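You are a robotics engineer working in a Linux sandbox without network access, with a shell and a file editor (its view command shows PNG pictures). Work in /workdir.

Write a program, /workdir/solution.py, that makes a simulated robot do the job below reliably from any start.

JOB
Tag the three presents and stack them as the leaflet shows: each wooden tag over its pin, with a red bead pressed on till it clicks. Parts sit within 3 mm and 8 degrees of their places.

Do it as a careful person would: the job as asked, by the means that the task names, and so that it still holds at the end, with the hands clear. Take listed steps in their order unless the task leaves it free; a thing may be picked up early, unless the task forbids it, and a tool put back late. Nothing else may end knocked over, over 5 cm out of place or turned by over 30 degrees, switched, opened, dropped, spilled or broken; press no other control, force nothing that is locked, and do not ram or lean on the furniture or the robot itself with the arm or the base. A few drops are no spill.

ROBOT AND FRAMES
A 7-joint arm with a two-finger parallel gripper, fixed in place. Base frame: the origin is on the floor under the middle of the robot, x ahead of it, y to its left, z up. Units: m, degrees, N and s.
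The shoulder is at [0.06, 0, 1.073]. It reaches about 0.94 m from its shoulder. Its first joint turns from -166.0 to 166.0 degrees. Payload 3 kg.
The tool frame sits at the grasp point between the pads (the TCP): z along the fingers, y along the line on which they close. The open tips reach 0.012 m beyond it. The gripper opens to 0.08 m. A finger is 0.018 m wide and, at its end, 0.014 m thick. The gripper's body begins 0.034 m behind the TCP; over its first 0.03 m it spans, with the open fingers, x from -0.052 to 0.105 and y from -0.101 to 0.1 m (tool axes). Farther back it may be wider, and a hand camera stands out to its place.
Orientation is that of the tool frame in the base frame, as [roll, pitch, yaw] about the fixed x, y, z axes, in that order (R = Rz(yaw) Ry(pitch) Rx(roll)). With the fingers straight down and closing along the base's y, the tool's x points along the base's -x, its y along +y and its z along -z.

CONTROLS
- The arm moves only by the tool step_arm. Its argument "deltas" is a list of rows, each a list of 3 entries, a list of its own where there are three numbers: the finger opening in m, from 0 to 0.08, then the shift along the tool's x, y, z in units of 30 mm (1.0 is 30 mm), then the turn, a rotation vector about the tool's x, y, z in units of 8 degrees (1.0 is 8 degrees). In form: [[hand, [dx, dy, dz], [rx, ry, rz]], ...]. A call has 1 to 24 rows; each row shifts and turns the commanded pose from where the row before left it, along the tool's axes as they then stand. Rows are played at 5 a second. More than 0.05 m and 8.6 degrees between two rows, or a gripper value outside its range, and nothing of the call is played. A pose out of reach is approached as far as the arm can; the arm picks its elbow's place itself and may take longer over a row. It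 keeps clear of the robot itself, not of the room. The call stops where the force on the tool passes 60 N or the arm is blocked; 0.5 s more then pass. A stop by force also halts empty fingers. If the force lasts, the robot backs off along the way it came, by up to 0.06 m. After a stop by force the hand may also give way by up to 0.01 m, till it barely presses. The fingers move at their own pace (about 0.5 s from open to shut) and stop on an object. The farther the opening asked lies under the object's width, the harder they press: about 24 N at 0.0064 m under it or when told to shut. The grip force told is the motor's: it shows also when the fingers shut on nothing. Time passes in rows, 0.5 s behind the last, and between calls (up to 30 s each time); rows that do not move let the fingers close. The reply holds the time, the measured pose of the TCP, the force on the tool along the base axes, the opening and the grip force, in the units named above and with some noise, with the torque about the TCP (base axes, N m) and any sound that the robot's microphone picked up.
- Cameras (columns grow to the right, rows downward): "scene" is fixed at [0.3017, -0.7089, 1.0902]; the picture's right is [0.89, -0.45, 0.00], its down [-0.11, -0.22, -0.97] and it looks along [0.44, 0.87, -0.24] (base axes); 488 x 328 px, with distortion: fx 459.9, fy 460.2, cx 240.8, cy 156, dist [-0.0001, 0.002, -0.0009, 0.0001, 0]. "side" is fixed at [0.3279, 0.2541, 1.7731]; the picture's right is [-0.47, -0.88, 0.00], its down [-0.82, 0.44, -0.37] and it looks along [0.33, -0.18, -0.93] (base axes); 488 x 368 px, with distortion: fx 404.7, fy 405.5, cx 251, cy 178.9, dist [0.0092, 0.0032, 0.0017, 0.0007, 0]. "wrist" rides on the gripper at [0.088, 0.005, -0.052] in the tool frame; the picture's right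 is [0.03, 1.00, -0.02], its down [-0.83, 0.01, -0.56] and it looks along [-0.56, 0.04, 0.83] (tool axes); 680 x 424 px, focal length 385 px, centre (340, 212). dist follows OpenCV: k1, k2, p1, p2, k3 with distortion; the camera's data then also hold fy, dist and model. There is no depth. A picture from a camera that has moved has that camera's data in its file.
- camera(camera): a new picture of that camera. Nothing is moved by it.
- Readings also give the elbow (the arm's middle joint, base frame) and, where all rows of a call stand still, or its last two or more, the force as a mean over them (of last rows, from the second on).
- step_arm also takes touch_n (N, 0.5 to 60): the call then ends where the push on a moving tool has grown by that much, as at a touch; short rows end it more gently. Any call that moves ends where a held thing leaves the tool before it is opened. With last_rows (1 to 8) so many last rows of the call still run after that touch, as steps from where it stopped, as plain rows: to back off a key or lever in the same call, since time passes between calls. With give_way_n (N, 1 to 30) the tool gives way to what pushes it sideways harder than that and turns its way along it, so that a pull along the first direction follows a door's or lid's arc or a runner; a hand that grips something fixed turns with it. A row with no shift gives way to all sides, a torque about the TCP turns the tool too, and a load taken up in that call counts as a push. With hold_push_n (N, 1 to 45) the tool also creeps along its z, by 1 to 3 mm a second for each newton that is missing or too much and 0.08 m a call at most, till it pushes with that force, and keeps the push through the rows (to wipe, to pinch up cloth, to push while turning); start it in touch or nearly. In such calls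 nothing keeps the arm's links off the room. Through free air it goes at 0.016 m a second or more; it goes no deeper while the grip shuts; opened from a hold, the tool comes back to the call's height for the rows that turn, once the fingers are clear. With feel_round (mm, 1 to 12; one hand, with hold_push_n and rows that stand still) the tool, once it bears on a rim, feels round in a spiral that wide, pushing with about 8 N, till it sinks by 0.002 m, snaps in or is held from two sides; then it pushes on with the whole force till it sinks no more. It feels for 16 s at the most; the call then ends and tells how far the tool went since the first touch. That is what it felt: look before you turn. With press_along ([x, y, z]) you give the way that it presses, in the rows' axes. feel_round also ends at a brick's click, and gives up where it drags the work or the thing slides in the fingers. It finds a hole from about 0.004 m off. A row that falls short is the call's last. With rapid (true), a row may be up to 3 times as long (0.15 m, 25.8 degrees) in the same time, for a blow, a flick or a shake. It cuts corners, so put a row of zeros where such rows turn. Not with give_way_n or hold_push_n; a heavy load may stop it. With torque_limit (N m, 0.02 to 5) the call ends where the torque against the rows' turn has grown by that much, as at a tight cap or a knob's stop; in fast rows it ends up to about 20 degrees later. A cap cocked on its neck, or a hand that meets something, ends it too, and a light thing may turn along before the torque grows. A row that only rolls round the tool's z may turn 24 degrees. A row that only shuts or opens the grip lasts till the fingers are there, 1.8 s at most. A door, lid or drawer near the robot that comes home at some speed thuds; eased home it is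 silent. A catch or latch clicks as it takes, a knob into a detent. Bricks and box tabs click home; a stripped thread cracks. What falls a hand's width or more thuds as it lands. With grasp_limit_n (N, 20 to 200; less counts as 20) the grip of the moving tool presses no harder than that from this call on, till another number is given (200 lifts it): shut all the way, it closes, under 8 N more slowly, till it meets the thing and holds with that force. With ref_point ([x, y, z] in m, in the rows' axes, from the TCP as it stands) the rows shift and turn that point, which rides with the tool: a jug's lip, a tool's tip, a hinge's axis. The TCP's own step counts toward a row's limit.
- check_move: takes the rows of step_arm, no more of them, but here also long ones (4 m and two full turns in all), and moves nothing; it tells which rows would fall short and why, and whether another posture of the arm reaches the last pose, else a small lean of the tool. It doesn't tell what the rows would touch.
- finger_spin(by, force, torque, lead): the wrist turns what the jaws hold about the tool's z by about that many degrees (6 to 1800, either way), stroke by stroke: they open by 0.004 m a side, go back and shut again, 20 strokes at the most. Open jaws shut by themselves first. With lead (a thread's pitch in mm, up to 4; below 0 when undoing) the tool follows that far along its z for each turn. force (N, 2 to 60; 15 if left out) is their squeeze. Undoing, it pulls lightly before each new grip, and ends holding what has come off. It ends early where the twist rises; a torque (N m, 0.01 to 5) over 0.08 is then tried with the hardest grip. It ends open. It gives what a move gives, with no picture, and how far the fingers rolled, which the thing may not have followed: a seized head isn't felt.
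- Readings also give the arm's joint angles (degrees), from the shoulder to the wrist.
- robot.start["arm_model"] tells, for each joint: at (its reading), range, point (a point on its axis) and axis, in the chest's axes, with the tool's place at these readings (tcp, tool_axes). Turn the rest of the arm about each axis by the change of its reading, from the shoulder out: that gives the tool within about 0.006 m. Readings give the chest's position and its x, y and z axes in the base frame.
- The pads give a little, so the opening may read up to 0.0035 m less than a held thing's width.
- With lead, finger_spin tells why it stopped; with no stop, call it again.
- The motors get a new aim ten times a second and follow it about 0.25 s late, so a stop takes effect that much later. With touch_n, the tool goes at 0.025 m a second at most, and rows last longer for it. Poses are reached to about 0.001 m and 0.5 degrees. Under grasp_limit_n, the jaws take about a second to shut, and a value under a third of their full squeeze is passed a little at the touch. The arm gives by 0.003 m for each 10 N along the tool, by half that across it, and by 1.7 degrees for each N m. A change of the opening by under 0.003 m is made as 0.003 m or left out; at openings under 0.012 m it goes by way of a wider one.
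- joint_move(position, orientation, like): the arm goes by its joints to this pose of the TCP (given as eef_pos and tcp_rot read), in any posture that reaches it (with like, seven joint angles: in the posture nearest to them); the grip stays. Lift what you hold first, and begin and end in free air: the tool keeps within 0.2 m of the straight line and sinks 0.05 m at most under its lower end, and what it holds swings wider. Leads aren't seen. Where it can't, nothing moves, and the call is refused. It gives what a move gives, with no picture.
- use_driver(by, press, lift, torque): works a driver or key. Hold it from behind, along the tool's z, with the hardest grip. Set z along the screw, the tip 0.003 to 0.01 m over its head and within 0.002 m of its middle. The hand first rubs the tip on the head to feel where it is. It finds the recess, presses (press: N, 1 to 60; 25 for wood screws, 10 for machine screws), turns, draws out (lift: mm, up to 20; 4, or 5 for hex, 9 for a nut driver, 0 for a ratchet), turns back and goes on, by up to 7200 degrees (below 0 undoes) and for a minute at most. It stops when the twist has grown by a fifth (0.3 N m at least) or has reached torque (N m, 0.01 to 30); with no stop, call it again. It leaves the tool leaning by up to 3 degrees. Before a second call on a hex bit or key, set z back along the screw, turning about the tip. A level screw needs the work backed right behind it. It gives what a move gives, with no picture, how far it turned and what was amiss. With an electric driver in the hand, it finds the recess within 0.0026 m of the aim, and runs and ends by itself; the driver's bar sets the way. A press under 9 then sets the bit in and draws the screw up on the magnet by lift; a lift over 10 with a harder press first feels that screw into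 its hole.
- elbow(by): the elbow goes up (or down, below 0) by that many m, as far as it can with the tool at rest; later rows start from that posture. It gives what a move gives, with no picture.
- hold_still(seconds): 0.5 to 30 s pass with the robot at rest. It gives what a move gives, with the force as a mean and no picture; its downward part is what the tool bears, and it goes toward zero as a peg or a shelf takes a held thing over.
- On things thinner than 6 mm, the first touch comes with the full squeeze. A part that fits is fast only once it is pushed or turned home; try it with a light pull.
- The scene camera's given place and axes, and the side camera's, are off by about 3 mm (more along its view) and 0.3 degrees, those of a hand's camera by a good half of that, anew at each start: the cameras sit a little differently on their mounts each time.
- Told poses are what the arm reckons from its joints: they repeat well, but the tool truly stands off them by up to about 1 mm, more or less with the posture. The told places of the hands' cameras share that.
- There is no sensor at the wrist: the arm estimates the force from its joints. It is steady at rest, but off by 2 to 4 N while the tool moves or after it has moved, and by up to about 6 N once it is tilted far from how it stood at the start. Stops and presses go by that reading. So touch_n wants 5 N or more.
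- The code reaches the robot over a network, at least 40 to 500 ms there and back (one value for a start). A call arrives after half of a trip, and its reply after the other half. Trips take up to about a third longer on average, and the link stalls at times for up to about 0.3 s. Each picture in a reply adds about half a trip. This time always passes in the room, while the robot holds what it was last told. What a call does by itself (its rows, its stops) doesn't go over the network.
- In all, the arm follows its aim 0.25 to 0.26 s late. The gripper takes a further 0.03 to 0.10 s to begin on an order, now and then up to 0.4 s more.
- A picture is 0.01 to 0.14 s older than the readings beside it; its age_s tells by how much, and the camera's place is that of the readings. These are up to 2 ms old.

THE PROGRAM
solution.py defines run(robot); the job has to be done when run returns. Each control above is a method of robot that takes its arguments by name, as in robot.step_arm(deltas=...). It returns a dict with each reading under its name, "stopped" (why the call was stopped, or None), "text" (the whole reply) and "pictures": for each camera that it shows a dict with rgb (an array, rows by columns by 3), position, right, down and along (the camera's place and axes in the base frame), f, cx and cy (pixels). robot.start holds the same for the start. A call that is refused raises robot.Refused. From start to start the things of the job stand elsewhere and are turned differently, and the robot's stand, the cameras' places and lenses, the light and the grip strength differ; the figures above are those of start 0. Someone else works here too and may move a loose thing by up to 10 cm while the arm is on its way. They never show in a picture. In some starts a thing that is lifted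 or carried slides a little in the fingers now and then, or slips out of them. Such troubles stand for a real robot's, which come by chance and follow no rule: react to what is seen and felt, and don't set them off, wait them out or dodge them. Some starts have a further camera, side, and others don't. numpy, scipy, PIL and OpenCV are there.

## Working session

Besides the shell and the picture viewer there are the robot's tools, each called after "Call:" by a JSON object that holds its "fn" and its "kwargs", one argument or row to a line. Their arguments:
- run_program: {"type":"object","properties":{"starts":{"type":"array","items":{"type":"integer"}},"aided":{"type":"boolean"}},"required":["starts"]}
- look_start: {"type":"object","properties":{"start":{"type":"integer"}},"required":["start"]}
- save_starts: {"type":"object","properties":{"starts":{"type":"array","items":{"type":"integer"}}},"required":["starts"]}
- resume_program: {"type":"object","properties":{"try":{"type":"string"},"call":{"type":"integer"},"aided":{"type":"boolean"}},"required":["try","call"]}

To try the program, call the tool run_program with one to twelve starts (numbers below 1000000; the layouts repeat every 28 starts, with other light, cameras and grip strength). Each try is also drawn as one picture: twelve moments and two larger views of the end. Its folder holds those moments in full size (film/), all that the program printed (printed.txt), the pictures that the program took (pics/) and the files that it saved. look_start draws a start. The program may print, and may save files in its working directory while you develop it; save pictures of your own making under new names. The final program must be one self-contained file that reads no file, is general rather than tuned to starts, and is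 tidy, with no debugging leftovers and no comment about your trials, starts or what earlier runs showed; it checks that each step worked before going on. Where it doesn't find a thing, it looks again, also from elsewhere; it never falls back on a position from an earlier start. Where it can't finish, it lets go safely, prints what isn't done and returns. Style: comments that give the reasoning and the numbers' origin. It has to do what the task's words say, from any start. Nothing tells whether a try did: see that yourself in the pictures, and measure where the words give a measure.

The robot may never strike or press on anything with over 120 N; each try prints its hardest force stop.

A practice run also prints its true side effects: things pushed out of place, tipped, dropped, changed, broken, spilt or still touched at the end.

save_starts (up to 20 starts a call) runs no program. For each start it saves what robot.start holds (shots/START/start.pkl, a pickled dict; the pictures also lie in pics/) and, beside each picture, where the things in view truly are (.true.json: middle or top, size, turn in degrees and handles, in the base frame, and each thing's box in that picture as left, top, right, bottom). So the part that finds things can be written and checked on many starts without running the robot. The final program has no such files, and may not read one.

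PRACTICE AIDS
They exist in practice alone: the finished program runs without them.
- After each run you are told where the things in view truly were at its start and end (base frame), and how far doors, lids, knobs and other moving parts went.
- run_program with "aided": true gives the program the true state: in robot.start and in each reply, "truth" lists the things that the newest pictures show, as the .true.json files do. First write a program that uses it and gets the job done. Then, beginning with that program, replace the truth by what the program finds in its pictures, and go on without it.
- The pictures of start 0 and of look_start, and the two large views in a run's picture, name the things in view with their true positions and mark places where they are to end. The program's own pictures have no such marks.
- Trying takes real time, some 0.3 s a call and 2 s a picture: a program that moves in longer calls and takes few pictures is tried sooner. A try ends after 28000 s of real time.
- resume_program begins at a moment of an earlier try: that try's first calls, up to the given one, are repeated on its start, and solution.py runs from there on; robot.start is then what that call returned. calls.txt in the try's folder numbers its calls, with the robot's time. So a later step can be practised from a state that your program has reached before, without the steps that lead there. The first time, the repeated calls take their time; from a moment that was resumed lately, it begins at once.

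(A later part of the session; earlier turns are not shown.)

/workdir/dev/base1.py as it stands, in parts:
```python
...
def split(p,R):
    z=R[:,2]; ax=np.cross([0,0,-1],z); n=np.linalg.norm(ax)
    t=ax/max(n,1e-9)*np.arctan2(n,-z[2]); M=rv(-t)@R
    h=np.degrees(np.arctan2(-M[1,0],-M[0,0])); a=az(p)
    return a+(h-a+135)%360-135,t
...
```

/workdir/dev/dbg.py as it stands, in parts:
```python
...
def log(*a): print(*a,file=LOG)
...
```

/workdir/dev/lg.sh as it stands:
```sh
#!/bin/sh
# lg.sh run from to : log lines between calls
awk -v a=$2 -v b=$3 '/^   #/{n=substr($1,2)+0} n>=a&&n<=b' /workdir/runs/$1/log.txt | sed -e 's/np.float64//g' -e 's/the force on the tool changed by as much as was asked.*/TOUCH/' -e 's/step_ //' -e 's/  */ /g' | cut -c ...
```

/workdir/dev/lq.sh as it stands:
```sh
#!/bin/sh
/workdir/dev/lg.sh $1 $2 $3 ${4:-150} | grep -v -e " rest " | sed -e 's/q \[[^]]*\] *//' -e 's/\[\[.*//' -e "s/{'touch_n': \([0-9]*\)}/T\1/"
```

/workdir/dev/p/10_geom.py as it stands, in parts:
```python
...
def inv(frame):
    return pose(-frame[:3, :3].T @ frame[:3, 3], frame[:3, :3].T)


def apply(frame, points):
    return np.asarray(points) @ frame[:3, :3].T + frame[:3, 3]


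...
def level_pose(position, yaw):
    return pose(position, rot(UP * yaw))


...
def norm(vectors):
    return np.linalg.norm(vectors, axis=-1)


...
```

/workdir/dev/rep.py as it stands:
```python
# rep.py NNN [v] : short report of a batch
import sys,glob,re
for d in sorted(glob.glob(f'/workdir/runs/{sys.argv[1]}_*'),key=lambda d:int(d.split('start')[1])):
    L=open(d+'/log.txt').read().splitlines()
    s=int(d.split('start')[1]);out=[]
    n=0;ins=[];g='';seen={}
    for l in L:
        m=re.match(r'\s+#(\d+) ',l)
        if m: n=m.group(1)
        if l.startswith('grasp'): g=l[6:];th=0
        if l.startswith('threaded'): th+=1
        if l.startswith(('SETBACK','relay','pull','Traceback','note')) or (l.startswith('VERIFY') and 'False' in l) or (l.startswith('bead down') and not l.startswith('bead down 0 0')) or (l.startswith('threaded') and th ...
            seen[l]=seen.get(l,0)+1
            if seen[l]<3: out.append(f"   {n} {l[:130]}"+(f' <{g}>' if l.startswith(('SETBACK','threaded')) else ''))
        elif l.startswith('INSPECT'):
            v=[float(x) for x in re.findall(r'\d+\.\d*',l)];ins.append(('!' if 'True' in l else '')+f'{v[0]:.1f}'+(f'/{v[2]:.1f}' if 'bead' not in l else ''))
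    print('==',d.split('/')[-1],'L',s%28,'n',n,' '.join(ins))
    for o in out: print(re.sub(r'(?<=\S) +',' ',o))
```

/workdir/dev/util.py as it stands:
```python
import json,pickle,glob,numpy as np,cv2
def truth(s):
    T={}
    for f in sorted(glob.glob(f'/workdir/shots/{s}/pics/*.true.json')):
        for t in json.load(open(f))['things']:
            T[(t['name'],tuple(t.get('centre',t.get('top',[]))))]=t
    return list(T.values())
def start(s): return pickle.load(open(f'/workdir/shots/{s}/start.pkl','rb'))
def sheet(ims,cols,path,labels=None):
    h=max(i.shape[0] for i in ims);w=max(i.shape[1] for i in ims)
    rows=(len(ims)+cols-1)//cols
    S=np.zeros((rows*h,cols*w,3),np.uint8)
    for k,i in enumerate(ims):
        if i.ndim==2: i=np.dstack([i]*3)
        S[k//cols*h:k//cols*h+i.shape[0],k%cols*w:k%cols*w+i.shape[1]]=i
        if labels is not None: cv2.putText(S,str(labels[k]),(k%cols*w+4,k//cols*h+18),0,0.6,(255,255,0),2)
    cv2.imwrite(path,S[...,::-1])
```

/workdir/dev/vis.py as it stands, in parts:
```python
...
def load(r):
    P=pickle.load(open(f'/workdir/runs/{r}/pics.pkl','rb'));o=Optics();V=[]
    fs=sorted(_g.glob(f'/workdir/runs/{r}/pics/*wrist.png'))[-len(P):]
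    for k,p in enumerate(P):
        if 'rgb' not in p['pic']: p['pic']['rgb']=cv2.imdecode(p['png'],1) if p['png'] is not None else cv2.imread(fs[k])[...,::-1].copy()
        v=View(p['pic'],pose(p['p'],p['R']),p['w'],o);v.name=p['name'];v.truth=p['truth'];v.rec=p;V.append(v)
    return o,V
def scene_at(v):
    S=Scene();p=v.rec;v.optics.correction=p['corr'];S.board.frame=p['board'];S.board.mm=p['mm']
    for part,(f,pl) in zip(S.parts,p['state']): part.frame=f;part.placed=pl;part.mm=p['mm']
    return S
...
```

Call:
{"fn": "run_program", "kwargs": {
  "starts": [11,12,13,14,18,19,22,23,24,25,26,27],
  "aided": true
}}

```text
start 11: the program ran to its end; ended at 525 s after 303 calls; force stops 0; side effects: none; picture: runs/019_start11/film.png
truly, at the start (base frame, m): big brown present middle [0.43, 0.615, 0.777], turned -37.0 degrees; slim green present middle [0.263, 0.568, 0.777], turned 45.0 degrees; starry present middle [0.153, 0.77, 0.777], turned -103.0 degrees; reindeer tag middle [0.709, 0.455, 0.759], turned 132.0 degrees; nutcracker tag middle [0.638, 0.494, 0.759], turned -19.0 degrees; candy cane tag middle [0.576, 0.534, 0.759], turned 169.0 degrees; red bead middle [0.617, 0.425, 0.758], turned 10.0 degrees; red bead middle [0.652, 0.429, 0.758], turned -31.0 degrees; red bead middle [0.553, 0.457, 0.758], turned -154.0 degrees; tagging board middle [0.412, 0.58, 0.75], turned -34.0 degrees
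truly, at the end (base frame, m): big brown present middle [0.384, 0.663, 0.777], turned -36.0 degrees; slim green present middle [0.387, 0.661, 0.819], turned -37.0 degrees; starry present middle [0.452, 0.613, 0.819], turned -37.0 degrees; reindeer tag middle [0.328, 0.709, 0.793], turned -37.0 degrees; nutcracker tag middle [0.389, 0.665, 0.835], turned -37.0 degrees; candy cane tag middle [0.454, 0.616, 0.835], turned -37.0 degrees; red bead middle [0.412, 0.694, 0.845], turned 84.0 degrees; red bead middle [0.473, 0.64, 0.845], turned 11.0 degrees; red bead middle [0.336, 0.72, 0.803], turned -142.0 degrees; tagging board middle [0.408, 0.584, 0.75], turned -34.0 degrees; tagging leaflet middle [0.563, 0.878, 0.874], turned -31.0 degrees
Done: the presents are stacked and tagged, and all three beads have clicked.
t 525.2 calls 303 pics 70 cpu 53

start 12: the program ran to its end; ended at 425 s after 237 calls; force stops 0; side effects: none; picture: runs/019_start12/film.png
truly, at the start (base frame, m): big brown present middle [0.519, 0.48, 0.774], turned 46.0 degrees; slim green present middle [0.469, 0.66, 0.774], turned -2.0 degrees; starry present middle [0.349, 0.737, 0.774], turned 80.0 degrees; reindeer tag middle [0.775, 0.232, 0.756], turned 126.0 degrees; nutcracker tag middle [0.725, 0.3, 0.756], turned 113.0 degrees; candy cane tag middle [0.674, 0.352, 0.756], turned 128.0 degrees; red bead middle [0.722, 0.16, 0.755], turned 98.0 degrees; red bead middle [0.668, 0.185, 0.755], turned 139.0 degrees; red bead middle [0.562, 0.222, 0.755], turned -100.0 degrees; tagging board middle [0.532, 0.449, 0.747], turned -52.0 degrees
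truly, at the end (base frame, m): big brown present middle [0.519, 0.48, 0.774], turned 46.0 degrees; slim green present middle [0.521, 0.482, 0.817], turned 45.0 degrees; starry present middle [0.578, 0.54, 0.817], turned 46.0 degrees; reindeer tag middle [0.465, 0.43, 0.791], turned 45.0 degrees; nutcracker tag middle [0.517, 0.485, 0.834], turned 45.0 degrees; candy cane tag middle [0.576, 0.543, 0.834], turned 46.0 degrees; red bead middle [0.553, 0.565, 0.844], turned -121.0 degrees; red bead middle [0.491, 0.511, 0.844], turned 161.0 degrees; red bead middle [0.455, 0.439, 0.801], turned 162.0 degrees; tagging board middle [0.532, 0.449, 0.747], turned -52.0 degrees; tagging leaflet middle [0.765, 0.684, 0.871], turned -37.0 degrees
Trying again: the green present slipped out of the fingers.
Done: the presents are stacked and tagged, and all three beads have clicked.
t 424.4 calls 237 pics 55 cpu 30

start 13: the program ran to its end; ended at 414 s after 254 calls; force stops 0; side effects: none; picture: runs/019_start13/film.png
truly, at the start (base frame, m): big brown present middle [0.439, 0.526, 0.769], turned -52.0 degrees; slim green present middle [0.242, 0.726, 0.769], turned -9.0 degrees; starry present middle [0.324, 0.647, 0.769], turned -47.0 degrees; reindeer tag middle [0.728, 0.323, 0.751], turned 130.0 degrees; nutcracker tag middle [0.667, 0.386, 0.751], turned 171.0 degrees; candy cane tag middle [0.612, 0.429, 0.751], turned -61.0 degrees; red bead middle [0.656, 0.211, 0.749], turned -132.0 degrees; red bead middle [0.505, 0.299, 0.749], turned -31.0 degrees; red bead middle [0.678, 0.288, 0.749], turned 98.0 degrees
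truly, at the end (base frame, m): big brown present middle [0.44, 0.503, 0.769], turned -52.0 degrees; slim green present middle [0.442, 0.501, 0.813], turned -52.0 degrees; starry present middle [0.494, 0.435, 0.813], turned -52.0 degrees; reindeer tag middle [0.397, 0.564, 0.787], turned -52.0 degrees; nutcracker tag middle [0.445, 0.504, 0.83], turned -52.0 degrees; candy cane tag middle [0.496, 0.437, 0.83], turned -52.0 degrees; red bead middle [0.476, 0.527, 0.84], turned -6.0 degrees; red bead middle [0.407, 0.573, 0.797], turned -25.0 degrees; red bead middle [0.522, 0.457, 0.84], turned 104.0 degrees; tagging board middle [0.444, 0.498, 0.741], turned -42.0 degrees; tagging leaflet middle [0.66, 0.721, 0.865], turned -45.0 degrees
Done: the presents are stacked and tagged, and all three beads have clicked.
t 413.8 calls 254 pics 58 cpu 45

start 14: the program ran to its end; ended at 370 s after 228 calls; force stops 0; side effects: none; picture: runs/019_start14/film.png
truly, at the start (base frame, m): big brown present middle [0.308, 0.618, 0.785], turned -118.0 degrees; slim green present middle [0.145, 0.757, 0.785], turned 172.0 degrees; starry present middle [0.038, 0.786, 0.785], turned 147.0 degrees; reindeer tag middle [0.63, 0.513, 0.766], turned 155.0 degrees; nutcracker tag middle [0.554, 0.555, 0.766], turned 171.0 degrees; candy cane tag middle [0.482, 0.594, 0.766], turned 137.0 degrees; red bead middle [0.557, 0.407, 0.765], turned 137.0 degrees; red bead middle [0.473, 0.433, 0.765], turned 145.0 degrees; red bead middle [0.457, 0.506, 0.765], turned 60.0 degrees
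truly, at the end (base frame, m): big brown present middle [0.307, 0.619, 0.785], turned -118.0 degrees; slim green present middle [0.306, 0.616, 0.829], turned -118.0 degrees; starry present middle [0.267, 0.541, 0.829], turned -118.0 degrees; reindeer tag middle [0.347, 0.684, 0.802], turned -118.0 degrees; nutcracker tag middle [0.309, 0.615, 0.847], turned -118.0 degrees; candy cane tag middle [0.27, 0.539, 0.847], turned -118.0 degrees; red bead middle [0.344, 0.596, 0.857], turned -120.0 degrees; red bead middle [0.359, 0.678, 0.813], turned -170.0 degrees; red bead middle [0.299, 0.524, 0.857], turned 73.0 degrees; tagging board middle [0.308, 0.634, 0.756], turned -32.0 degrees; tagging leaflet middle [0.368, 0.956, 0.881], turned -29.0 degrees
Done: the presents are stacked and tagged, and all three beads have clicked.
t 370.3 calls 228 pics 52 cpu 29

start 18: the program ran to its end; ended at 603 s after 328 calls; force stops 0; side effects: none; picture: runs/019_start18/film.png
truly, at the start (base frame, m): big brown present middle [0.471, 0.478, 0.777], turned 38.0 degrees; slim green present middle [0.383, 0.708, 0.777], turned -63.0 degrees; starry present middle [0.254, 0.732, 0.777], turned -84.0 degrees; reindeer tag middle [0.721, 0.324, 0.759], turned -61.0 degrees; nutcracker tag middle [0.654, 0.383, 0.759], turned -66.0 degrees; candy cane tag middle [0.606, 0.433, 0.759], turned 131.0 degrees; red bead middle [0.623, 0.218, 0.758], turned -32.0 degrees; red bead middle [0.502, 0.314, 0.758], turned 80.0 degrees; red bead middle [0.655, 0.281, 0.758], turned -58.0 degrees
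truly, at the end (base frame, m): big brown present middle [0.375, 0.544, 0.777], turned 5.0 degrees; slim green present middle [0.38, 0.544, 0.819], turned 5.0 degrees; starry present middle [0.461, 0.552, 0.819], turned 5.0 degrees; reindeer tag middle [0.303, 0.542, 0.794], turned 5.0 degrees; nutcracker tag middle [0.379, 0.548, 0.836], turned 5.0 degrees; candy cane tag middle [0.461, 0.556, 0.836], turned 6.0 degrees; red bead middle [0.457, 0.587, 0.846], turned 92.0 degrees; red bead middle [0.3, 0.554, 0.804], turned 137.0 degrees; red bead middle [0.376, 0.585, 0.846], turned -56.0 degrees; tagging board middle [0.455, 0.51, 0.75], turned -46.0 degrees; tagging leaflet middle [0.661, 0.729, 0.874], turned -49.0 degrees
Done: the presents are stacked and tagged, and all three beads have clicked.
t 602.8 calls 328 pics 83 cpu 92

start 19: the program ran to its end; ended at 450 s after 267 calls; force stops 0; side effects: none; picture: runs/019_start19/film.png
truly, at the start (base frame, m): big brown present middle [0.524, 0.442, 0.783], turned 46.0 degrees; slim green present middle [0.444, 0.691, 0.783], turned 72.0 degrees; starry present middle [0.401, 0.568, 0.783], turned 147.0 degrees; reindeer tag middle [0.824, 0.273, 0.765], turned -45.0 degrees; nutcracker tag middle [0.776, 0.333, 0.765], turned -58.0 degrees; candy cane tag middle [0.725, 0.38, 0.765], turned 129.0 degrees; red bead middle [0.677, 0.192, 0.764], turned -89.0 degrees; red bead middle [0.669, 0.26, 0.764], turned -117.0 degrees; red bead middle [0.716, 0.269, 0.764], turned 48.0 degrees
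truly, at the end (base frame, m): big brown present middle [0.539, 0.446, 0.783], turned 46.0 degrees; slim green present middle [0.54, 0.446, 0.825], turned 45.0 degrees; starry present middle [0.597, 0.504, 0.825], turned 46.0 degrees; reindeer tag middle [0.486, 0.398, 0.8], turned 45.0 degrees; nutcracker tag middle [0.537, 0.449, 0.841], turned 45.0 degrees; candy cane tag middle [0.593, 0.506, 0.841], turned 45.0 degrees; red bead middle [0.511, 0.474, 0.851], turned 173.0 degrees; red bead middle [0.476, 0.406, 0.809], turned -156.0 degrees; red bead middle [0.572, 0.528, 0.851], turned 78.0 degrees; tagging board middle [0.575, 0.467, 0.756], turned -48.0 degrees; tagging leaflet middle [0.789, 0.672, 0.881], turned -57.0 degrees
Done: the presents are stacked and tagged, and all three beads have clicked.
t 450.4 calls 267 pics 58 cpu 44

start 22: the program ran to its end; ended at 447 s after 276 calls; force stops 0; side effects: none; picture: runs/019_start22/film.png
truly, at the start (base frame, m): big brown present middle [0.507, 0.429, 0.779], turned 25.0 degrees; slim green present middle [0.309, 0.544, 0.779], turned -63.0 degrees; starry present middle [0.253, 0.727, 0.776], turned -140.0 degrees; reindeer tag middle [0.78, 0.271, 0.761], turned 165.0 degrees; nutcracker tag middle [0.721, 0.319, 0.761], turned 153.0 degrees; candy cane tag middle [0.672, 0.371, 0.761], turned -44.0 degrees; red bead middle [0.596, 0.25, 0.76], turned 103.0 degrees; red bead middle [0.704, 0.101, 0.751], turned -19.0 degrees; red bead middle [0.665, 0.14, 0.76], turned -1.0 degrees
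truly, at the end (base frame, m): big brown present middle [0.472, 0.45, 0.779], turned 19.0 degrees; slim green present middle [0.474, 0.45, 0.821], turned 19.0 degrees; starry present middle [0.55, 0.475, 0.821], turned 19.0 degrees; reindeer tag middle [0.402, 0.429, 0.795], turned 18.0 degrees; nutcracker tag middle [0.473, 0.454, 0.838], turned 19.0 degrees; candy cane tag middle [0.548, 0.478, 0.838], turned 18.0 degrees; red bead middle [0.397, 0.442, 0.805], turned 97.0 degrees; red bead middle [0.539, 0.508, 0.847], turned 95.0 degrees; red bead middle [0.461, 0.489, 0.847], turned 24.0 degrees; tagging board middle [0.51, 0.442, 0.752], turned -44.0 degrees; tagging leaflet middle [0.708, 0.691, 0.876], turned -52.0 degrees
Done: the presents are stacked and tagged, and all three beads have clicked.
t 446.5 calls 276 pics 64 cpu 52

start 23: the program ran to its end; ended at 431 s after 247 calls; force stops 0; side effects: none; picture: runs/019_start23/film.png
truly, at the start (base frame, m): big brown present middle [0.488, 0.386, 0.78], turned -94.0 degrees; slim green present middle [0.33, 0.464, 0.78], turned 24.0 degrees; starry present middle [0.431, 0.586, 0.78], turned -132.0 degrees; reindeer tag middle [0.839, 0.179, 0.762], turned -29.0 degrees; nutcracker tag middle [0.773, 0.235, 0.762], turned -34.0 degrees; candy cane tag middle [0.708, 0.282, 0.762], turned 139.0 degrees; red bead middle [0.661, 0.183, 0.76], turned -119.0 degrees; red bead middle [0.79, 0.107, 0.76], turned -76.0 degrees; red bead middle [0.761, 0.304, 0.76], turned 78.0 degrees; tagging board middle [0.544, 0.343, 0.752], turned -40.0 degrees
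truly, at the end (base frame, m): big brown present middle [0.489, 0.387, 0.78], turned -94.0 degrees; slim green present middle [0.49, 0.383, 0.824], turned -94.0 degrees; starry present middle [0.483, 0.298, 0.824], turned -94.0 degrees; reindeer tag middle [0.498, 0.461, 0.797], turned -94.0 degrees; nutcracker tag middle [0.493, 0.383, 0.841], turned -94.0 degrees; candy cane tag middle [0.486, 0.298, 0.841], turned -93.0 degrees; red bead middle [0.532, 0.38, 0.851], turned -78.0 degrees; red bead middle [0.511, 0.461, 0.807], turned 24.0 degrees; red bead middle [0.518, 0.295, 0.851], turned 88.0 degrees; tagging board middle [0.545, 0.342, 0.752], turned -40.0 degrees; spray bottle middle [0.844, 0.454, 0.879], turned 84.0 degrees; tagging leaflet middle [0.612, 0.694, 0.876], turned -43.0 degrees
Done: the presents are stacked and tagged, and all three beads have clicked.
t 431.0 calls 247 pics 52 cpu 35

start 24: the program ran to its end; ended at 427 s after 252 calls; force stops 0; side effects: none; picture: runs/019_start24/film.png
truly, at the start (base frame, m): big brown present middle [0.515, 0.439, 0.767], turned -96.0 degrees; slim green present middle [0.451, 0.63, 0.767], turned 138.0 degrees; starry present middle [0.31, 0.636, 0.767], turned -36.0 degrees; reindeer tag middle [0.816, 0.234, 0.749], turned 143.0 degrees; nutcracker tag middle [0.76, 0.297, 0.749], turned -54.0 degrees; candy cane tag middle [0.717, 0.345, 0.749], turned 115.0 degrees; red bead middle [0.652, 0.217, 0.748], turned 155.0 degrees; red bead middle [0.842, 0.172, 0.739], turned 25.0 degrees; red bead middle [0.804, 0.144, 0.739], turned 8.0 degrees; tagging board middle [0.567, 0.439, 0.74], turned -50.0 degrees
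truly, at the end (base frame, m): big brown present middle [0.515, 0.438, 0.767], turned -96.0 degrees; slim green present middle [0.514, 0.434, 0.81], turned -97.0 degrees; starry present middle [0.506, 0.353, 0.81], turned -97.0 degrees; reindeer tag middle [0.527, 0.51, 0.784], turned -96.0 degrees; nutcracker tag middle [0.517, 0.434, 0.827], turned -97.0 degrees; candy cane tag middle [0.51, 0.353, 0.827], turned -97.0 degrees; red bead middle [0.54, 0.51, 0.794], turned -143.0 degrees; red bead middle [0.541, 0.349, 0.837], turned 151.0 degrees; red bead middle [0.555, 0.429, 0.837], turned 129.0 degrees; tagging board middle [0.567, 0.439, 0.74], turned -50.0 degrees; tagging leaflet middle [0.764, 0.706, 0.864], turned -41.0 degrees
Done: the presents are stacked and tagged, and all three beads have clicked.
t 426.5 calls 252 pics 54 cpu 32

start 25: the program ran to its end; ended at 436 s after 272 calls; force stops 0; side effects: none; picture: runs/019_start25/film.png
truly, at the start (base frame, m): big brown present middle [0.801, 0.129, 0.781], turned 8.0 degrees; slim green present middle [0.701, 0.428, 0.781], turned -67.0 degrees; starry present middle [0.801, 0.492, 0.779], turned -155.0 degrees; reindeer tag middle [0.832, -0.206, 0.762], turned 115.0 degrees; nutcracker tag middle [0.821, -0.124, 0.762], turned 91.0 degrees; candy cane tag middle [0.819, -0.048, 0.762], turned 103.0 degrees; red bead middle [0.722, -0.268, 0.752], turned -127.0 degrees; red bead middle [0.669, -0.099, 0.761], turned 68.0 degrees; red bead middle [0.677, -0.039, 0.761], turned -164.0 degrees
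truly, at the end (base frame, m): big brown present middle [0.732, 0.134, 0.781], turned 5.0 degrees; slim green present middle [0.735, 0.133, 0.824], turned 6.0 degrees; starry present middle [0.818, 0.141, 0.824], turned 5.0 degrees; reindeer tag middle [0.658, 0.13, 0.798], turned 5.0 degrees; nutcracker tag middle [0.734, 0.138, 0.841], turned 5.0 degrees; candy cane tag middle [0.817, 0.145, 0.841], turned 5.0 degrees; red bead middle [0.814, 0.176, 0.851], turned -81.0 degrees; red bead middle [0.731, 0.175, 0.851], turned 83.0 degrees; red bead middle [0.656, 0.144, 0.808], turned -149.0 degrees; tagging board middle [0.752, 0.111, 0.753], turned -87.0 degrees; tagging leaflet middle [1.054, 0.158, 0.877], turned -92.0 degrees
Trying again: the starry present isn't seen in the fingers.
Done: the presents are stacked and tagged, and all three beads have clicked.
t 435.9 calls 272 pics 67 cpu 53

start 26: the program ran to its end; ended at 354 s after 225 calls; force stops 0; side effects: none; picture: runs/019_start26/film.png
truly, at the start (base frame, m): big brown present middle [0.564, 0.408, 0.786], turned -119.0 degrees; slim green present middle [0.335, 0.598, 0.786], turned 103.0 degrees; starry present middle [0.443, 0.716, 0.786], turned -44.0 degrees; reindeer tag middle [0.802, 0.13, 0.767], turned 123.0 degrees; nutcracker tag middle [0.755, 0.194, 0.767], turned -37.0 degrees; candy cane tag middle [0.71, 0.257, 0.767], turned 143.0 degrees; red bead middle [0.565, 0.168, 0.766], turned 107.0 degrees; red bead middle [0.726, 0.039, 0.766], turned -104.0 degrees; red bead middle [0.665, 0.175, 0.766], turned 98.0 degrees
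truly, at the end (base frame, m): big brown present middle [0.564, 0.408, 0.786], turned -119.0 degrees; slim green present middle [0.563, 0.405, 0.829], turned -120.0 degrees; starry present middle [0.521, 0.331, 0.829], turned -119.0 degrees; reindeer tag middle [0.603, 0.471, 0.803], turned -119.0 degrees; nutcracker tag middle [0.566, 0.403, 0.847], turned -120.0 degrees; candy cane tag middle [0.525, 0.33, 0.847], turned -119.0 degrees; red bead middle [0.6, 0.383, 0.857], turned 17.0 degrees; red bead middle [0.552, 0.314, 0.857], turned 27.0 degrees; red bead middle [0.616, 0.465, 0.813], turned 113.0 degrees; tagging board middle [0.572, 0.373, 0.757], turned -58.0 degrees; tagging leaflet middle [0.826, 0.528, 0.882], turned -63.0 degrees
Done: the presents are stacked and tagged, and all three beads have clicked.
t 353.5 calls 225 pics 52 cpu 29

start 27: the program ran to its end; ended at 470 s after 277 calls; force stops 0; side effects: none; picture: runs/019_start27/film.png
truly, at the start (base frame, m): big brown present middle [0.473, 0.537, 0.771], turned -44.0 degrees; slim green present middle [0.317, 0.736, 0.771], turned -39.0 degrees; starry present middle [0.247, 0.768, 0.771], turned -46.0 degrees; reindeer tag middle [0.706, 0.317, 0.752], turned -61.0 degrees; nutcracker tag middle [0.649, 0.376, 0.752], turned -58.0 degrees; candy cane tag middle [0.604, 0.434, 0.752], turned -52.0 degrees; red bead middle [0.609, 0.204, 0.751], turned 34.0 degrees; red bead middle [0.605, 0.265, 0.751], turned -107.0 degrees; red bead middle [0.498, 0.303, 0.751], turned 87.0 degrees
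truly, at the end (base frame, m): big brown present middle [0.436, 0.596, 0.771], turned -40.0 degrees; slim green present middle [0.439, 0.594, 0.814], turned -40.0 degrees; starry present middle [0.503, 0.54, 0.814], turned -40.0 degrees; reindeer tag middle [0.382, 0.646, 0.788], turned -38.0 degrees; nutcracker tag middle [0.441, 0.598, 0.831], turned -40.0 degrees; candy cane tag middle [0.505, 0.543, 0.831], turned -40.0 degrees; red bead middle [0.466, 0.627, 0.841], turned 173.0 degrees; red bead middle [0.526, 0.567, 0.841], turned -59.0 degrees; red bead middle [0.389, 0.658, 0.798], turned 103.0 degrees; tagging board middle [0.444, 0.522, 0.742], turned -48.0 degrees; tagging leaflet middle [0.585, 0.853, 0.867], turned -56.0 degrees
Done: the presents are stacked and tagged, and all three beads have clicked.
t 469.8 calls 277 pics 64 cpu 52
```

```bash
cd /workdir/dev; python3 rep.py 019
```

```text
== 019_start11 L 11 n 303 0.3/0.1 0.4/0.2 0.3/0.2 0.4/0.3 0.4/0.1
   70 pull [-45.96 45.96 0. ] 0.03 2446
   94 pull [-24.75 24.75 0. ] 0.022 2446
   191 threaded None [0.72 4.48 0.85] <candy cane tag 0.7s y-15 sh0 L[0 0] tw33>
   213 bead down 1.4 0 [0.35 0.06 8.81]
   220 bead down 1.4 180 [ 0.37 -0.41 8.91]
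   223 bead down 1.4 60 [-0.36 0.8 8.91]
   228 bead down 1.4 240 [-0.12 0.35 8.81]
   231 bead down 1.4 120 [-0.6 0.01 8.71]
   235 bead down 1.4 300 [0.92 0.63 4.41]
== 019_start12 L 12 n 237 0.4/0.4 1.4/0.1 0.4/0.3 0.7/0.2 0.8/0.2
   34 SETBACK the green present slipped out of the fingers <green present 0.1s y0 sh0 L[0 0] tw30>
== 019_start13 L 13 n 254 0.3/0.4 0.7/0.2 0.1/0.1 0.1/0.3 0.8/0.5
   26 pull [ -0. -45. 0.] 0.024 2446
== 019_start14 L 14 n 228 0.2/0.4 1.5/0.0 0.7/0.0 0.1/0.2 0.3/0.4
== 019_start18 L 18 n 328 2.0/0.2 1.9/0.5 0.5/0.3 0.5/0.2 0.3/0.4
   62 pull [-84.85 84.85 0. ] 0.03 2446
   84 pull [-70.71 70.71 0. ] 0.028 2446
   106 pull [-53.03 53.03 0. ] 0.026 2446
   128 pull [-30. 51.96 0. ] 0.016 2446
   150 pull [-24.75 24.75 0. ] 0.005 2446
== 019_start19 L 19 n 267 2.0/0.1 1.3/0.4 0.5/0.1 0.6/0.4 0.5/0.3
   21 pull [14.49 3.88 0. ] 0.0 0
== 019_start22 L 22 n 276 0.6/0.4 2.2/0.1 0.6/0.2 0.4/0.2 0.8/0.5
   68 pull [-53.03 53.03 0. ] 0.028 2446
   90 pull [-38.97 22.5 0. ] 0.016 2446
== 019_start23 L 23 n 247 1.5/0.0 1.6/0.3 0.3/0.2 0.4/0.0 0.8/1.9
== 019_start24 L 24 n 252 1.4/0.4 0.4/0.1 0.5/0.1 0.3/0.1 0.3/0.0
   225 bead down 1.4 0 [-0.11 0.52 8.56]
   233 bead down 1.4 180 [-0.1 0.23 2.73]
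== 019_start25 L 25 n 272 0.6/0.1 0.7/0.0 0.4/0.2 0.2/0.1 0.6/0.1
   23 pull [-70. 0. 0.] 0.054 0
   44 pull [-33.81 9.06 0. ] 0.019 0
   88 relay starry present 12.2p y37 sh0 L[-12 43] tw11
   95 SETBACK the starry present isn't seen in the fingers <starry present None>
== 019_start26 L 26 n 225 0.7/0.1 0.5/0.1 0.7/0.1 0.3/0.2 0.5/0.1
== 019_start27 L 27 n 277 0.4/0.1 0.2/0.0 0.5/2.1 0.7/0.0 0.4/0.1
   66 pull [-35. 60.62 0. ] 0.03 2446
   88 pull [-24.75 24.75 0. ] 0.022 2446
```

```bash
cd /workdir/dev; ls ../runs/019_start18; cat > drift.py <<'EOF'
# true offsets of green/starry on brown over time + own measurement over time
from vis import *
import sys
for d in sorted(glob.glob(f'/workdir/runs/{sys.argv[1]}_*'),key=lambda d:int(d.split('start')[1])):
    P=pickle.load(open(d+'/pics.pkl','rb'));T={};o={1:[],2:[]};last={}
    for k,p in enumerate(P):
        N={t['name']:t for t in p['truth'] or []}
        b=N.get('big brown present')
        for i,n,x in ((1,'slim green present',3),(2,'starry present',90)):
            t=N.get(n)
            if b and t and t['centre'][2]-b['centre'][2]<.05 and p['state'][i][1]:
                s=b['size'][0]/.25;e=apply(inv(level_pose(b['centre'],b['yaw'])),t['centre'])[:2]*1e3-(x*s,0)
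                key=tuple(np.round(e,1))
                if last.get(i)!=key: o[i].append(f"{p['name']}:{e[0]:.1f},{e[1]:.1f}");last[i]=key
    V=[l.split('[')[1].split()[0] for l in open(d+'/log.txt') if l.startswith(('VERIFY green','VERIFY starry','INSPECT green','INSPECT starry'))]
    print(d.split('start')[1],f"s {s:.3f}/{p['mm']*1e3:.3f}",V,'G',*o[1],'| S',*o[2])
EOF
python3 drift.py 019; python3 drift.py 018
```

```text
calls.txt
film
film.png
log.txt
pics
pics.pkl
printed.txt
solution.py
11 s 0.932/0.933 ['0.05', '0.29', '0.29', '0.39'] G 51:-0.6,0.4 84:0.0,-0.4 108:0.2,1.0 267:0.8,0.1 | S 73:-0.3,0.4 108:-0.1,0.3 294:0.5,-0.5
12 s 0.952/0.952 ['0.16', '0.26', '0.38', '1.35'] G 63:-0.0,-0.0 | S 82:-0.1,-0.8 227:-0.8,-1.5 236:-1.5,-0.8
13 s 0.972/0.973 ['0.6', '0.55', '0.26', '0.71'] G 74:-0.9,1.0 150:-0.1,0.3 214:0.5,1.1 225:-0.1,0.3 | S 97:-0.6,0.7
14 s 0.984/0.985 ['0.53', '0.82', '0.25', '1.46'] G 46:-0.7,0.1 183:0.2,0.5 | S 68:-0.4,0.4 214:-0.9,1.3
18 s 0.940/0.939 ['0.3', '0.2', '2.03', '1.94'] G 43:-0.0,0.3 76:0.3,-0.6 98:1.2,-0.7 120:2.2,-0.6 142:2.3,0.0 164:2.2,0.6 191:2.2,-0.4 289:2.1,-1.4 298:2.2,-0.4 | S 65:-0.6,0.3 76:0.1,0.7 98:1.3,1.2 120:1.1,1.6 142:2.5,2.4 164:1.9,2.5 191:1.9,1.5 327:1.8,0.5
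19 s 0.924/0.925 ['0.85', '0.06', '2.05', '1.27'] G 65:-0.7,-0.7 229:-1.4,-1.4 266:-2.1,-0.7 | S 87:-0.4,-0.7 195:0.3,-1.5 266:-1.1,-1.4
22 s 0.936/0.935 ['0.24', '0.24', '0.59', '2.22'] G 47:0.3,-0.4 82:0.4,-0.1 104:0.4,-0.0 135:-0.6,0.3 244:-0.9,-0.7 | S 71:-0.6,-0.4 82:0.3,-0.3 104:-0.1,-1.5 135:-2.0,-0.8 263:-2.4,-1.8
23 s 0.968/0.968 ['0.52', '0.38', '1.47', '1.55'] G 47:-1.0,1.1 80:0.0,1.2 176:0.1,0.2 199:1.0,1.3 211:1.1,0.3 246:1.0,1.3 | S 73:0.1,0.1 92:1.1,0.2 246:2.1,0.2
24 s 0.948/0.948 ['0.25', '1.31', '1.45', '0.42'] G 47:1.1,0.4 157:0.1,0.3 187:0.2,-0.7 199:1.2,-0.6 | S 69:-0.9,0.8 157:-0.8,-0.2 251:0.2,-0.1
25 s 0.956/0.960 ['0.26', '0.51', '0.6', '0.68'] G 88:0.1,-0.3 235:0.0,-1.3 | S 123:0.2,-0.5
26 s 0.972/0.975 ['0.41', '0.51', '0.71', '0.46'] G 46:0.2,0.6 | S 68:0.7,-0.3
27 s 0.968/0.967 ['0.31', '0.24', '0.37', '0.18'] G 48:-0.1,-0.0 80:-0.0,1.3 102:-0.1,-0.2 132:0.7,0.4 | S 69:-0.1,-0.8 80:-0.1,0.5 102:0.2,0.2
3 s 0.936/0.937 ['0.04', '0.99', '0.72', '1.05'] G 45:0.3,-0.3 79:0.3,-0.5 101:-0.6,-0.1 123:0.3,-0.7 | S 68:0.8,0.8 79:0.8,0.1 101:0.5,0.7 123:0.7,0.0 256:1.5,-0.5 288:1.2,0.9 302:1.5,-0.5
5 s 0.928/0.928 ['0.71', '0.63', '0.83', '0.44'] G 47:0.7,0.9 205:-0.2,1.2 | S 69:0.6,0.2 221:1.6,-0.1 235:0.6,0.2
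9 s 0.932/0.933 ['0.28', '0.56', '0.38', '0.82'] G 44:-0.6,-0.6 77:-0.7,-0.8 99:0.2,-0.1 193:-0.8,-0.0 205:0.2,-0.1 223:-0.8,-1.0 233:-0.8,-0.0 | S 66:-0.1,-1.0 77:-0.3,-1.3 99:0.1,0.5
10 s 0.984/0.986 ['0.22', '0.46'] G 46:0.2,-0.2 | S 71:0.5,0.0
16 s 0.976/0.975 ['0.49', '0.66', '1.3', '0.91'] G 45:-0.7,-0.2 77:-0.7,0.1 99:-0.7,0.4 121:0.0,-0.5 143:0.1,-0.1 213:1.1,-0.1 230:0.0,-1.1 | S 66:0.1,0.8 77:-0.1,0.3 99:-0.2,0.9 121:0.4,1.2 143:0.2,0.9 213:0.2,1.5 230:0.2,-1.1 348:0.2,-0.1 360:0.2,-1.1
20 s 0.940/0.943 ['0.59', '1.12', '0.59', '1.21'] G 98:0.3,0.2 136:-0.6,0.3 157:0.8,0.5 179:-0.1,0.7 308:0.8,0.2 317:0.3,-0.7 | S 125:1.0,0.3 136:0.8,0.8 157:0.8,1.7 179:0.8,2.3 364:0.3,1.5
```

```bash
cd /workdir/dev; ./lq.sh 019_start11 200 252 | grep -v settle | cut -c1-150 | grep -v "n=[45] "
```

```text
 #200 365.6 n=6 [550.3 461.6 794.3] F [-0.3, 0.5, -2.5] w 37.0 
 #201 pic 55
red bead fit 0.722 60.0 [549.8 462.8 756.2] yaw -139.3 tilt 0.0 True 
red bead is 0.722 60.0 [550.1 461.7 757.4] yaw -139.3 tilt 0.0
 #203 369.9 n=8 T8 [550.5 462. 764.7] F [0.0, -0.3, -1.6] w 37.0 
 #204 371.2 n=2 [550.4 462. 764.7] F [-0.03, -0.26, -1.63] w 14.6 
 #205 372.3 n=2 [549.9 462.1 784. ] F [0.5, -0.2, -1.5] w 14.6 
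 #206 pic 56
 TRUTH red bead (0.55, 0.462, 0.777) -154.0 0
red bead fit 1.0 16.0 [550.1 461.8 776.8] yaw -139.0 tilt 0.1 True 
red bead is 1.0 16.0 [550.1 461.8 776.8] yaw -139.0 tilt 0.1
hold change [-0. 0.4 0.1] yaw 0.0 tilt 0.0
 #207 376.5 n=15 [335.5 720.7 830.1] F [0.1, 0.6, -1.3] w 14.6 
 #208 pic 57
 TRUTH red bead (0.336, 0.72, 0.823) -142.0 0
red bead is 1.0 21.0 [338.5 720.9 822.7] yaw -126.9 tilt 0.4
hold change [-1.9 1.9 -0.2] yaw 0.0 tilt 0.0
brown present is 1.0 101.0 [384.5 663.1 792.5] yaw -36.6 tilt 0.0
 #210 380.5 n=8 T5 [333.4 719.9 818.5] F [0.3, 1.0, -1.5] w 14.6 stopped in row 6: TOUCH
bead down 0 0 [0.31 0.17 9.01]
 #211 381.5 n=1 [333.2 719.8 820.4] F [0.8, 1.0, -2.3] w 14.6 
 #213 385.1 n=8 T5 [334. 718.5 818.3] F [0.1, 0.7, 0.2] w 14.6 stopped in row 6: TOUCH
bead down 1.4 0 [0.35 0.06 8.81]
 #214 386.0 n=1 [334. 718.3 820.7] F [0.7, 0.3, -1.4] w 14.6 
 #220 395.6 n=8 T5 [332.9 720.6 818.4] F [-0.1, -0.2, -0.7] w 14.6 stopped in row 5: TOUCH
bead down 1.4 180 [ 0.37 -0.41 8.91]
 #221 396.6 n=1 [332.8 720.7 820.5] F [0.2, -0.6, -2.0] w 14.6 
 #223 400.2 n=8 T5 [331.9 719.4 818.4] F [-0.7, 0.1, -0.1] w 14.6 stopped in row 7: TOUCH
bead down 1.4 60 [-0.36 0.8 8.91]
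 #224 401.1 n=1 [332.1 718.5 820.5] F [-0.8, 0.5, -1.2] w 14.6 
 #228 407.7 n=8 T5 [333.8 721.2 818.3] F [-1.1, -0.5, 0.1] w 14.6 stopped in row 6: TOUCH
bead down 1.4 240 [-0.12 0.35 8.81]
 #229 408.6 n=1 [333.9 721.2 820.6] F [0.4, -0.2, -0.9] w 14.6 
 #231 411.8 n=9 T5 [331.1 719.9 818.2] F [1.1, 0.6, 1.2] w 14.6 stopped in row 5: TOUCH
bead down 1.4 120 [-0.6 0.01 8.71]
 #232 412.8 n=1 [331.2 719.8 820.8] F [1.2, 0.4, 0.1] w 14.6 
 #235 418.4 n=9 T5 [335.4 720.2 813.9] F [3.9, 2.3, -0.9] w 14.6 stopped in row 9: TOUCH
bead down 1.4 300 [0.92 0.63 4.41]
 #236 419.9 n=2 [334.7 719.8 813.9] F [1.71, 0.53, -0.74] w 23.5 
 #237 421.2 n=3 [334.4 719.2 843.7] F [-0.3, 0.7, -2.6] w 23.5 
 #238 422.2 n=1 [334.2 718.9 877.7] F [0.7, -0.6, -1.5] w 23.5 
 #240 pic 58
 TRUTH red bead (0.336, 0.72, 0.804) -142.0 0
brown present is 1.0 200.0 [384.6 663.2 792.7] yaw -36.5 tilt 0.0
red bead is 0.857 60.0 [336.4 720.6 803.7] yaw -126.5 tilt 0.0
VERIFY red bead True [ 0.62 1.4 89.98]
 #242 428.8 n=2 T10 [336.1 719.8 838.8] F [1.6, 1.5, 0.6] w 0.0 
 #247 436.3 n=3 [336.5 719.3 826.9] F [3.2, 0.4, -0.9] w 0.0 
 #248 437.7 n=3 [336.5 719.2 857.2] F [2.0, -0.7, -0.8] w 0.0 
 #249 442.0 n=15 [608.2 428.6 881.7] F [0.4, 0.06, -1.11] w 79.9 
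 #250 pic 59
 TRUTH red bead (0.336, 0.72, 0.803) -142.0 0
red bead fit 0.781 60.0 [614.2 430.2 755.5] yaw -139.3 tilt 0.0 True 
red bead is 0.781 60.0 [613.3 429.5 757.4] yaw -139.3 tilt 0.0
grasp red bead 0.1s y0 sh0 L[0 0] tw3
 #251 444.8 n=6 [614.6 429.2 794.4] F [1.6, 0.1, -0.8] w 36.7 
 #252 pic 60
red bead is 0.952 44.0 [613.1 429.4 757.4] yaw -139.3 tilt 0.0
```

```bash
cd /workdir/dev; cat > prs.py <<'EOF'
import re,sys,numpy as np
np.set_printoptions(suppress=True,precision=1,linewidth=200)
for run in sys.argv[1:]:
    L=[l for l in open(f'/workdir/runs/{run}/log.txt') if re.match(r'\s+#\d+ [\d.]+ step',l)]
    num=lambda s:np.array([float(x) for x in re.findall(r'-?\d+\.?\d*',s)])
    for i,l in enumerate(L):
        if 'snap' in l:
            j=i
            while ' w 0.0' in L[j-1] and 'touch_n' not in L[j-1] and i-j<20: j-=1
            rows=[(num(re.findall(r'\[[^]]*\]',x)[0]),num(re.findall(r'\[[^]]*\]',x)[1]),'snap' in x) for x in L[j:i+3]]
            k=max(0,next(n for n,r in enumerate(rows) if r[1][2]-rows[0][1][2]>3 or r[2])-2);rows=rows[k:]
            p0,f0,_=rows[0];o=np.r_[p0[:2]-(60,0),0];o/=np.linalg.norm(o);B=np.array([o,np.cross((0,0,1),o),(0,0,1)])
            print(run,'r%.0f'%np.linalg.norm(p0[:2]-(60,0)))
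            for n,q in (('out',lambda r:(B@(r[0]-p0))[0]),('lat',lambda r:(B@(r[0]-p0))[1]),('z',lambda r:(r[0]-p0)[2]),('Fo',lambda r:(B@(r[1]-f0))[0]),('Fz',lambda r:(r[1]-f0)[2])): print('  %3s'%n,' '.join('%5.1f'%q(r) for r in rows))
EOF
python3 prs.py 019_start19 019_start12 | cut -c1-150; python3 - <<'EOF'
from vis import *
o,V=load('019_start11');ims=[]
for k in (56,57):
    S=scene_at(V[k+1]);v=V[k];p=S.beads[0]
    ims.append(cv2.resize(np.uint8(255*(v.rgb/255)**.7)[280:424,260:440],None,fx=3,fy=3,interpolation=cv2.INTER_CUBIC))
sheet(ims,2,'../v/a.png')
EOF
```

```text
019_start19 r583
  out   0.0  -0.2   0.1   0.4   0.1   0.2   0.2   0.4   0.9   0.5  -0.9  -0.6
  lat   0.0   0.6   0.6   0.4   0.2   0.2   0.2   0.2   0.2  -0.1   0.3   0.3
    z   0.0  -2.6  -2.8  -2.7  -2.8  -3.0  -3.1  -3.1  -3.3  -4.6   0.5  30.8
   Fo   0.0   1.0  -0.1  -1.5   1.3  -0.8  -0.1  -1.1  -1.7  -0.2   0.2   0.4
   Fz   0.0   1.3   6.4  12.4  17.0  23.1  28.3  32.4  37.7  41.0  -1.8  -2.2
019_start19 r655
  out   0.0  -0.4   0.0   0.2   0.0   0.7   0.7   0.5  -0.1  -0.1   0.3  -0.5
  lat   0.0   0.1   0.1   0.1   0.0   0.1   0.3   0.1  -0.2   0.0   0.3  -0.3
    z   0.0  -2.7  -2.9  -3.0  -3.2  -3.6  -3.7  -3.8  -3.8  -4.7   0.4  29.5
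   Fo   0.0   0.1  -0.9  -1.3   0.4  -1.7  -0.1   0.5   1.4   0.5   0.2   0.4
   Fz   0.0   0.2   4.9  10.1  14.6  20.0  24.9  27.9  32.6  36.4  -1.7  -1.8
019_start19 r736
  out   0.0   0.4   0.1   0.0   0.2   0.4   0.4   0.1   0.4  -0.6   0.3   0.2   0.5
  lat   0.0  -0.1  -0.1   0.1   0.2   0.3   0.3   0.1  -0.1   0.1   0.1   0.1  -0.1
    z   0.0  -2.2  -2.4  -2.5  -2.7  -2.9  -3.0  -3.1  -3.2  -3.9  -4.3   1.2  31.1
   Fo   0.0  -0.3   0.2   0.0  -0.5  -1.1  -0.4   0.5  -0.5  -0.2  -1.8  -0.1  -0.1
   Fz   0.0   2.0   6.2  10.4  14.9  19.2  23.2  26.9  30.3  34.3  38.3  -0.4  -0.8
019_start12 r591
  out   0.0   0.1   0.3  -0.1  -0.9  -0.6
  lat   0.0   0.1  -0.1   0.1  -0.2  -0.0
    z   0.0  -2.7  -2.9  -4.2  -0.7  29.8
   Fo   0.0  -0.8  -0.5   0.2  -0.0  -0.2
   Fz   0.0   1.7   6.3  10.0  -0.1  -0.9
019_start12 r668
  out   0.0   0.2   0.2  -0.1  -0.2
  lat   0.0   0.3  -0.1   0.0  -0.1
    z   0.0  -2.5  -3.8   0.1  30.3
   Fo   0.0  -0.3   0.1  -0.2  -0.8
   Fz   0.0   0.0   3.8  -2.2  -1.0
019_start12 r751
  out   0.0  -0.8  -0.4  -1.0  -1.2  -1.0
  lat   0.0  -0.6  -0.6  -0.4  -0.4  -0.6
    z   0.0 -12.8 -15.1 -16.1 -13.3  17.4
   Fo   0.0  -0.8  -0.4   0.6  -1.0  -0.1
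   Fz   0.0   0.6   3.1   6.6   0.3  -0.2
```

View /workdir/v/a.png

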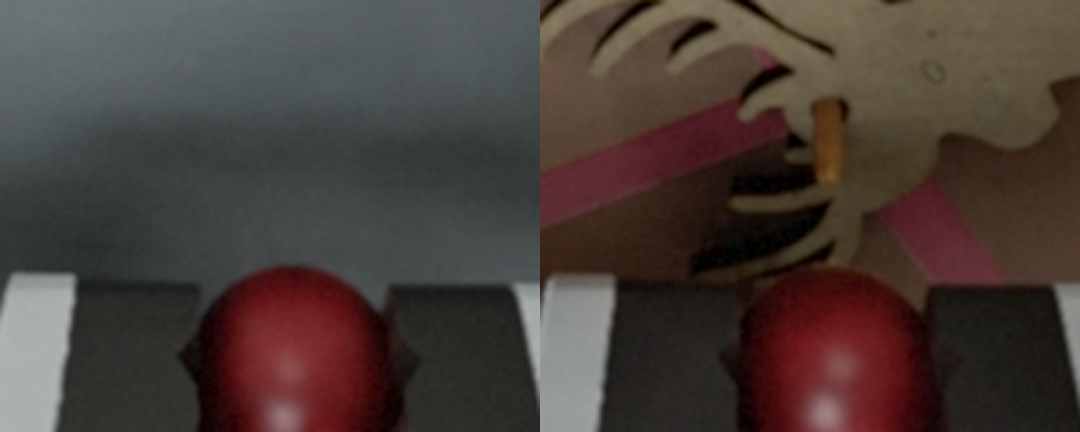

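```bash
cd /workdir/dev; cat mkbeads.py; ls -la beads.pkl; df -h /workdir | tail -1
```

```text
from vis import *
QUIET[0]=1
D=[]
for d in sorted(glob.glob('/workdir/runs/01[457]_*')):
    run=d.split('/')[-1]
    if run=='014_start8': continue
    o,V=load(run);n={}
    for k,v in enumerate(V):
        if v.rec['board'] is None or k>80: continue
        S=scene_at(v)
        for t in v.truth or []:
            if t['name']!='red bead': continue
            c=np.array(t['centre'])-UP*.0009*(t['tilt']<30);dist=norm(c-v.camera[:3,3])
            if not v.shows(c[None],S.blocks(S.beads))[0] and norm(c-v.tool[:3,3])>.02: continue
            kind='hand' if norm(c-v.tool[:3,3])<.02 else ('far' if dist>.28 else 'near')+('_board' if c[2]<S.board.frame[2,3]+.03 else '_tag')
            n[kind]=n.get(kind,0)+1
            if n[kind]>{'hand':6,'near_tag':8}.get(kind,3): continue
            u=np.int32(v.project(c));a=np.maximum(u-70,0);r=dict(v.rec);r['pic']=dict(r['pic']);p=r['pic'];p['rgb']=v.rgb[a[1]:u[1]+70,a[0]:u[0]+70].copy();p['cx']-=a[0];p['cy']-=a[1]
            D.append((run[2:3]+'_'+run[9:]+f':{k}',kind,r,c))
pickle.dump(D,open('beads.pkl','wb'));print(collections.Counter(d[1] for d in D))
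-rw-r--r-- 1 agent agent 16260751 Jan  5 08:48 beads.pkl
/dev/vda        252G  3.9G   78G   5% /
```

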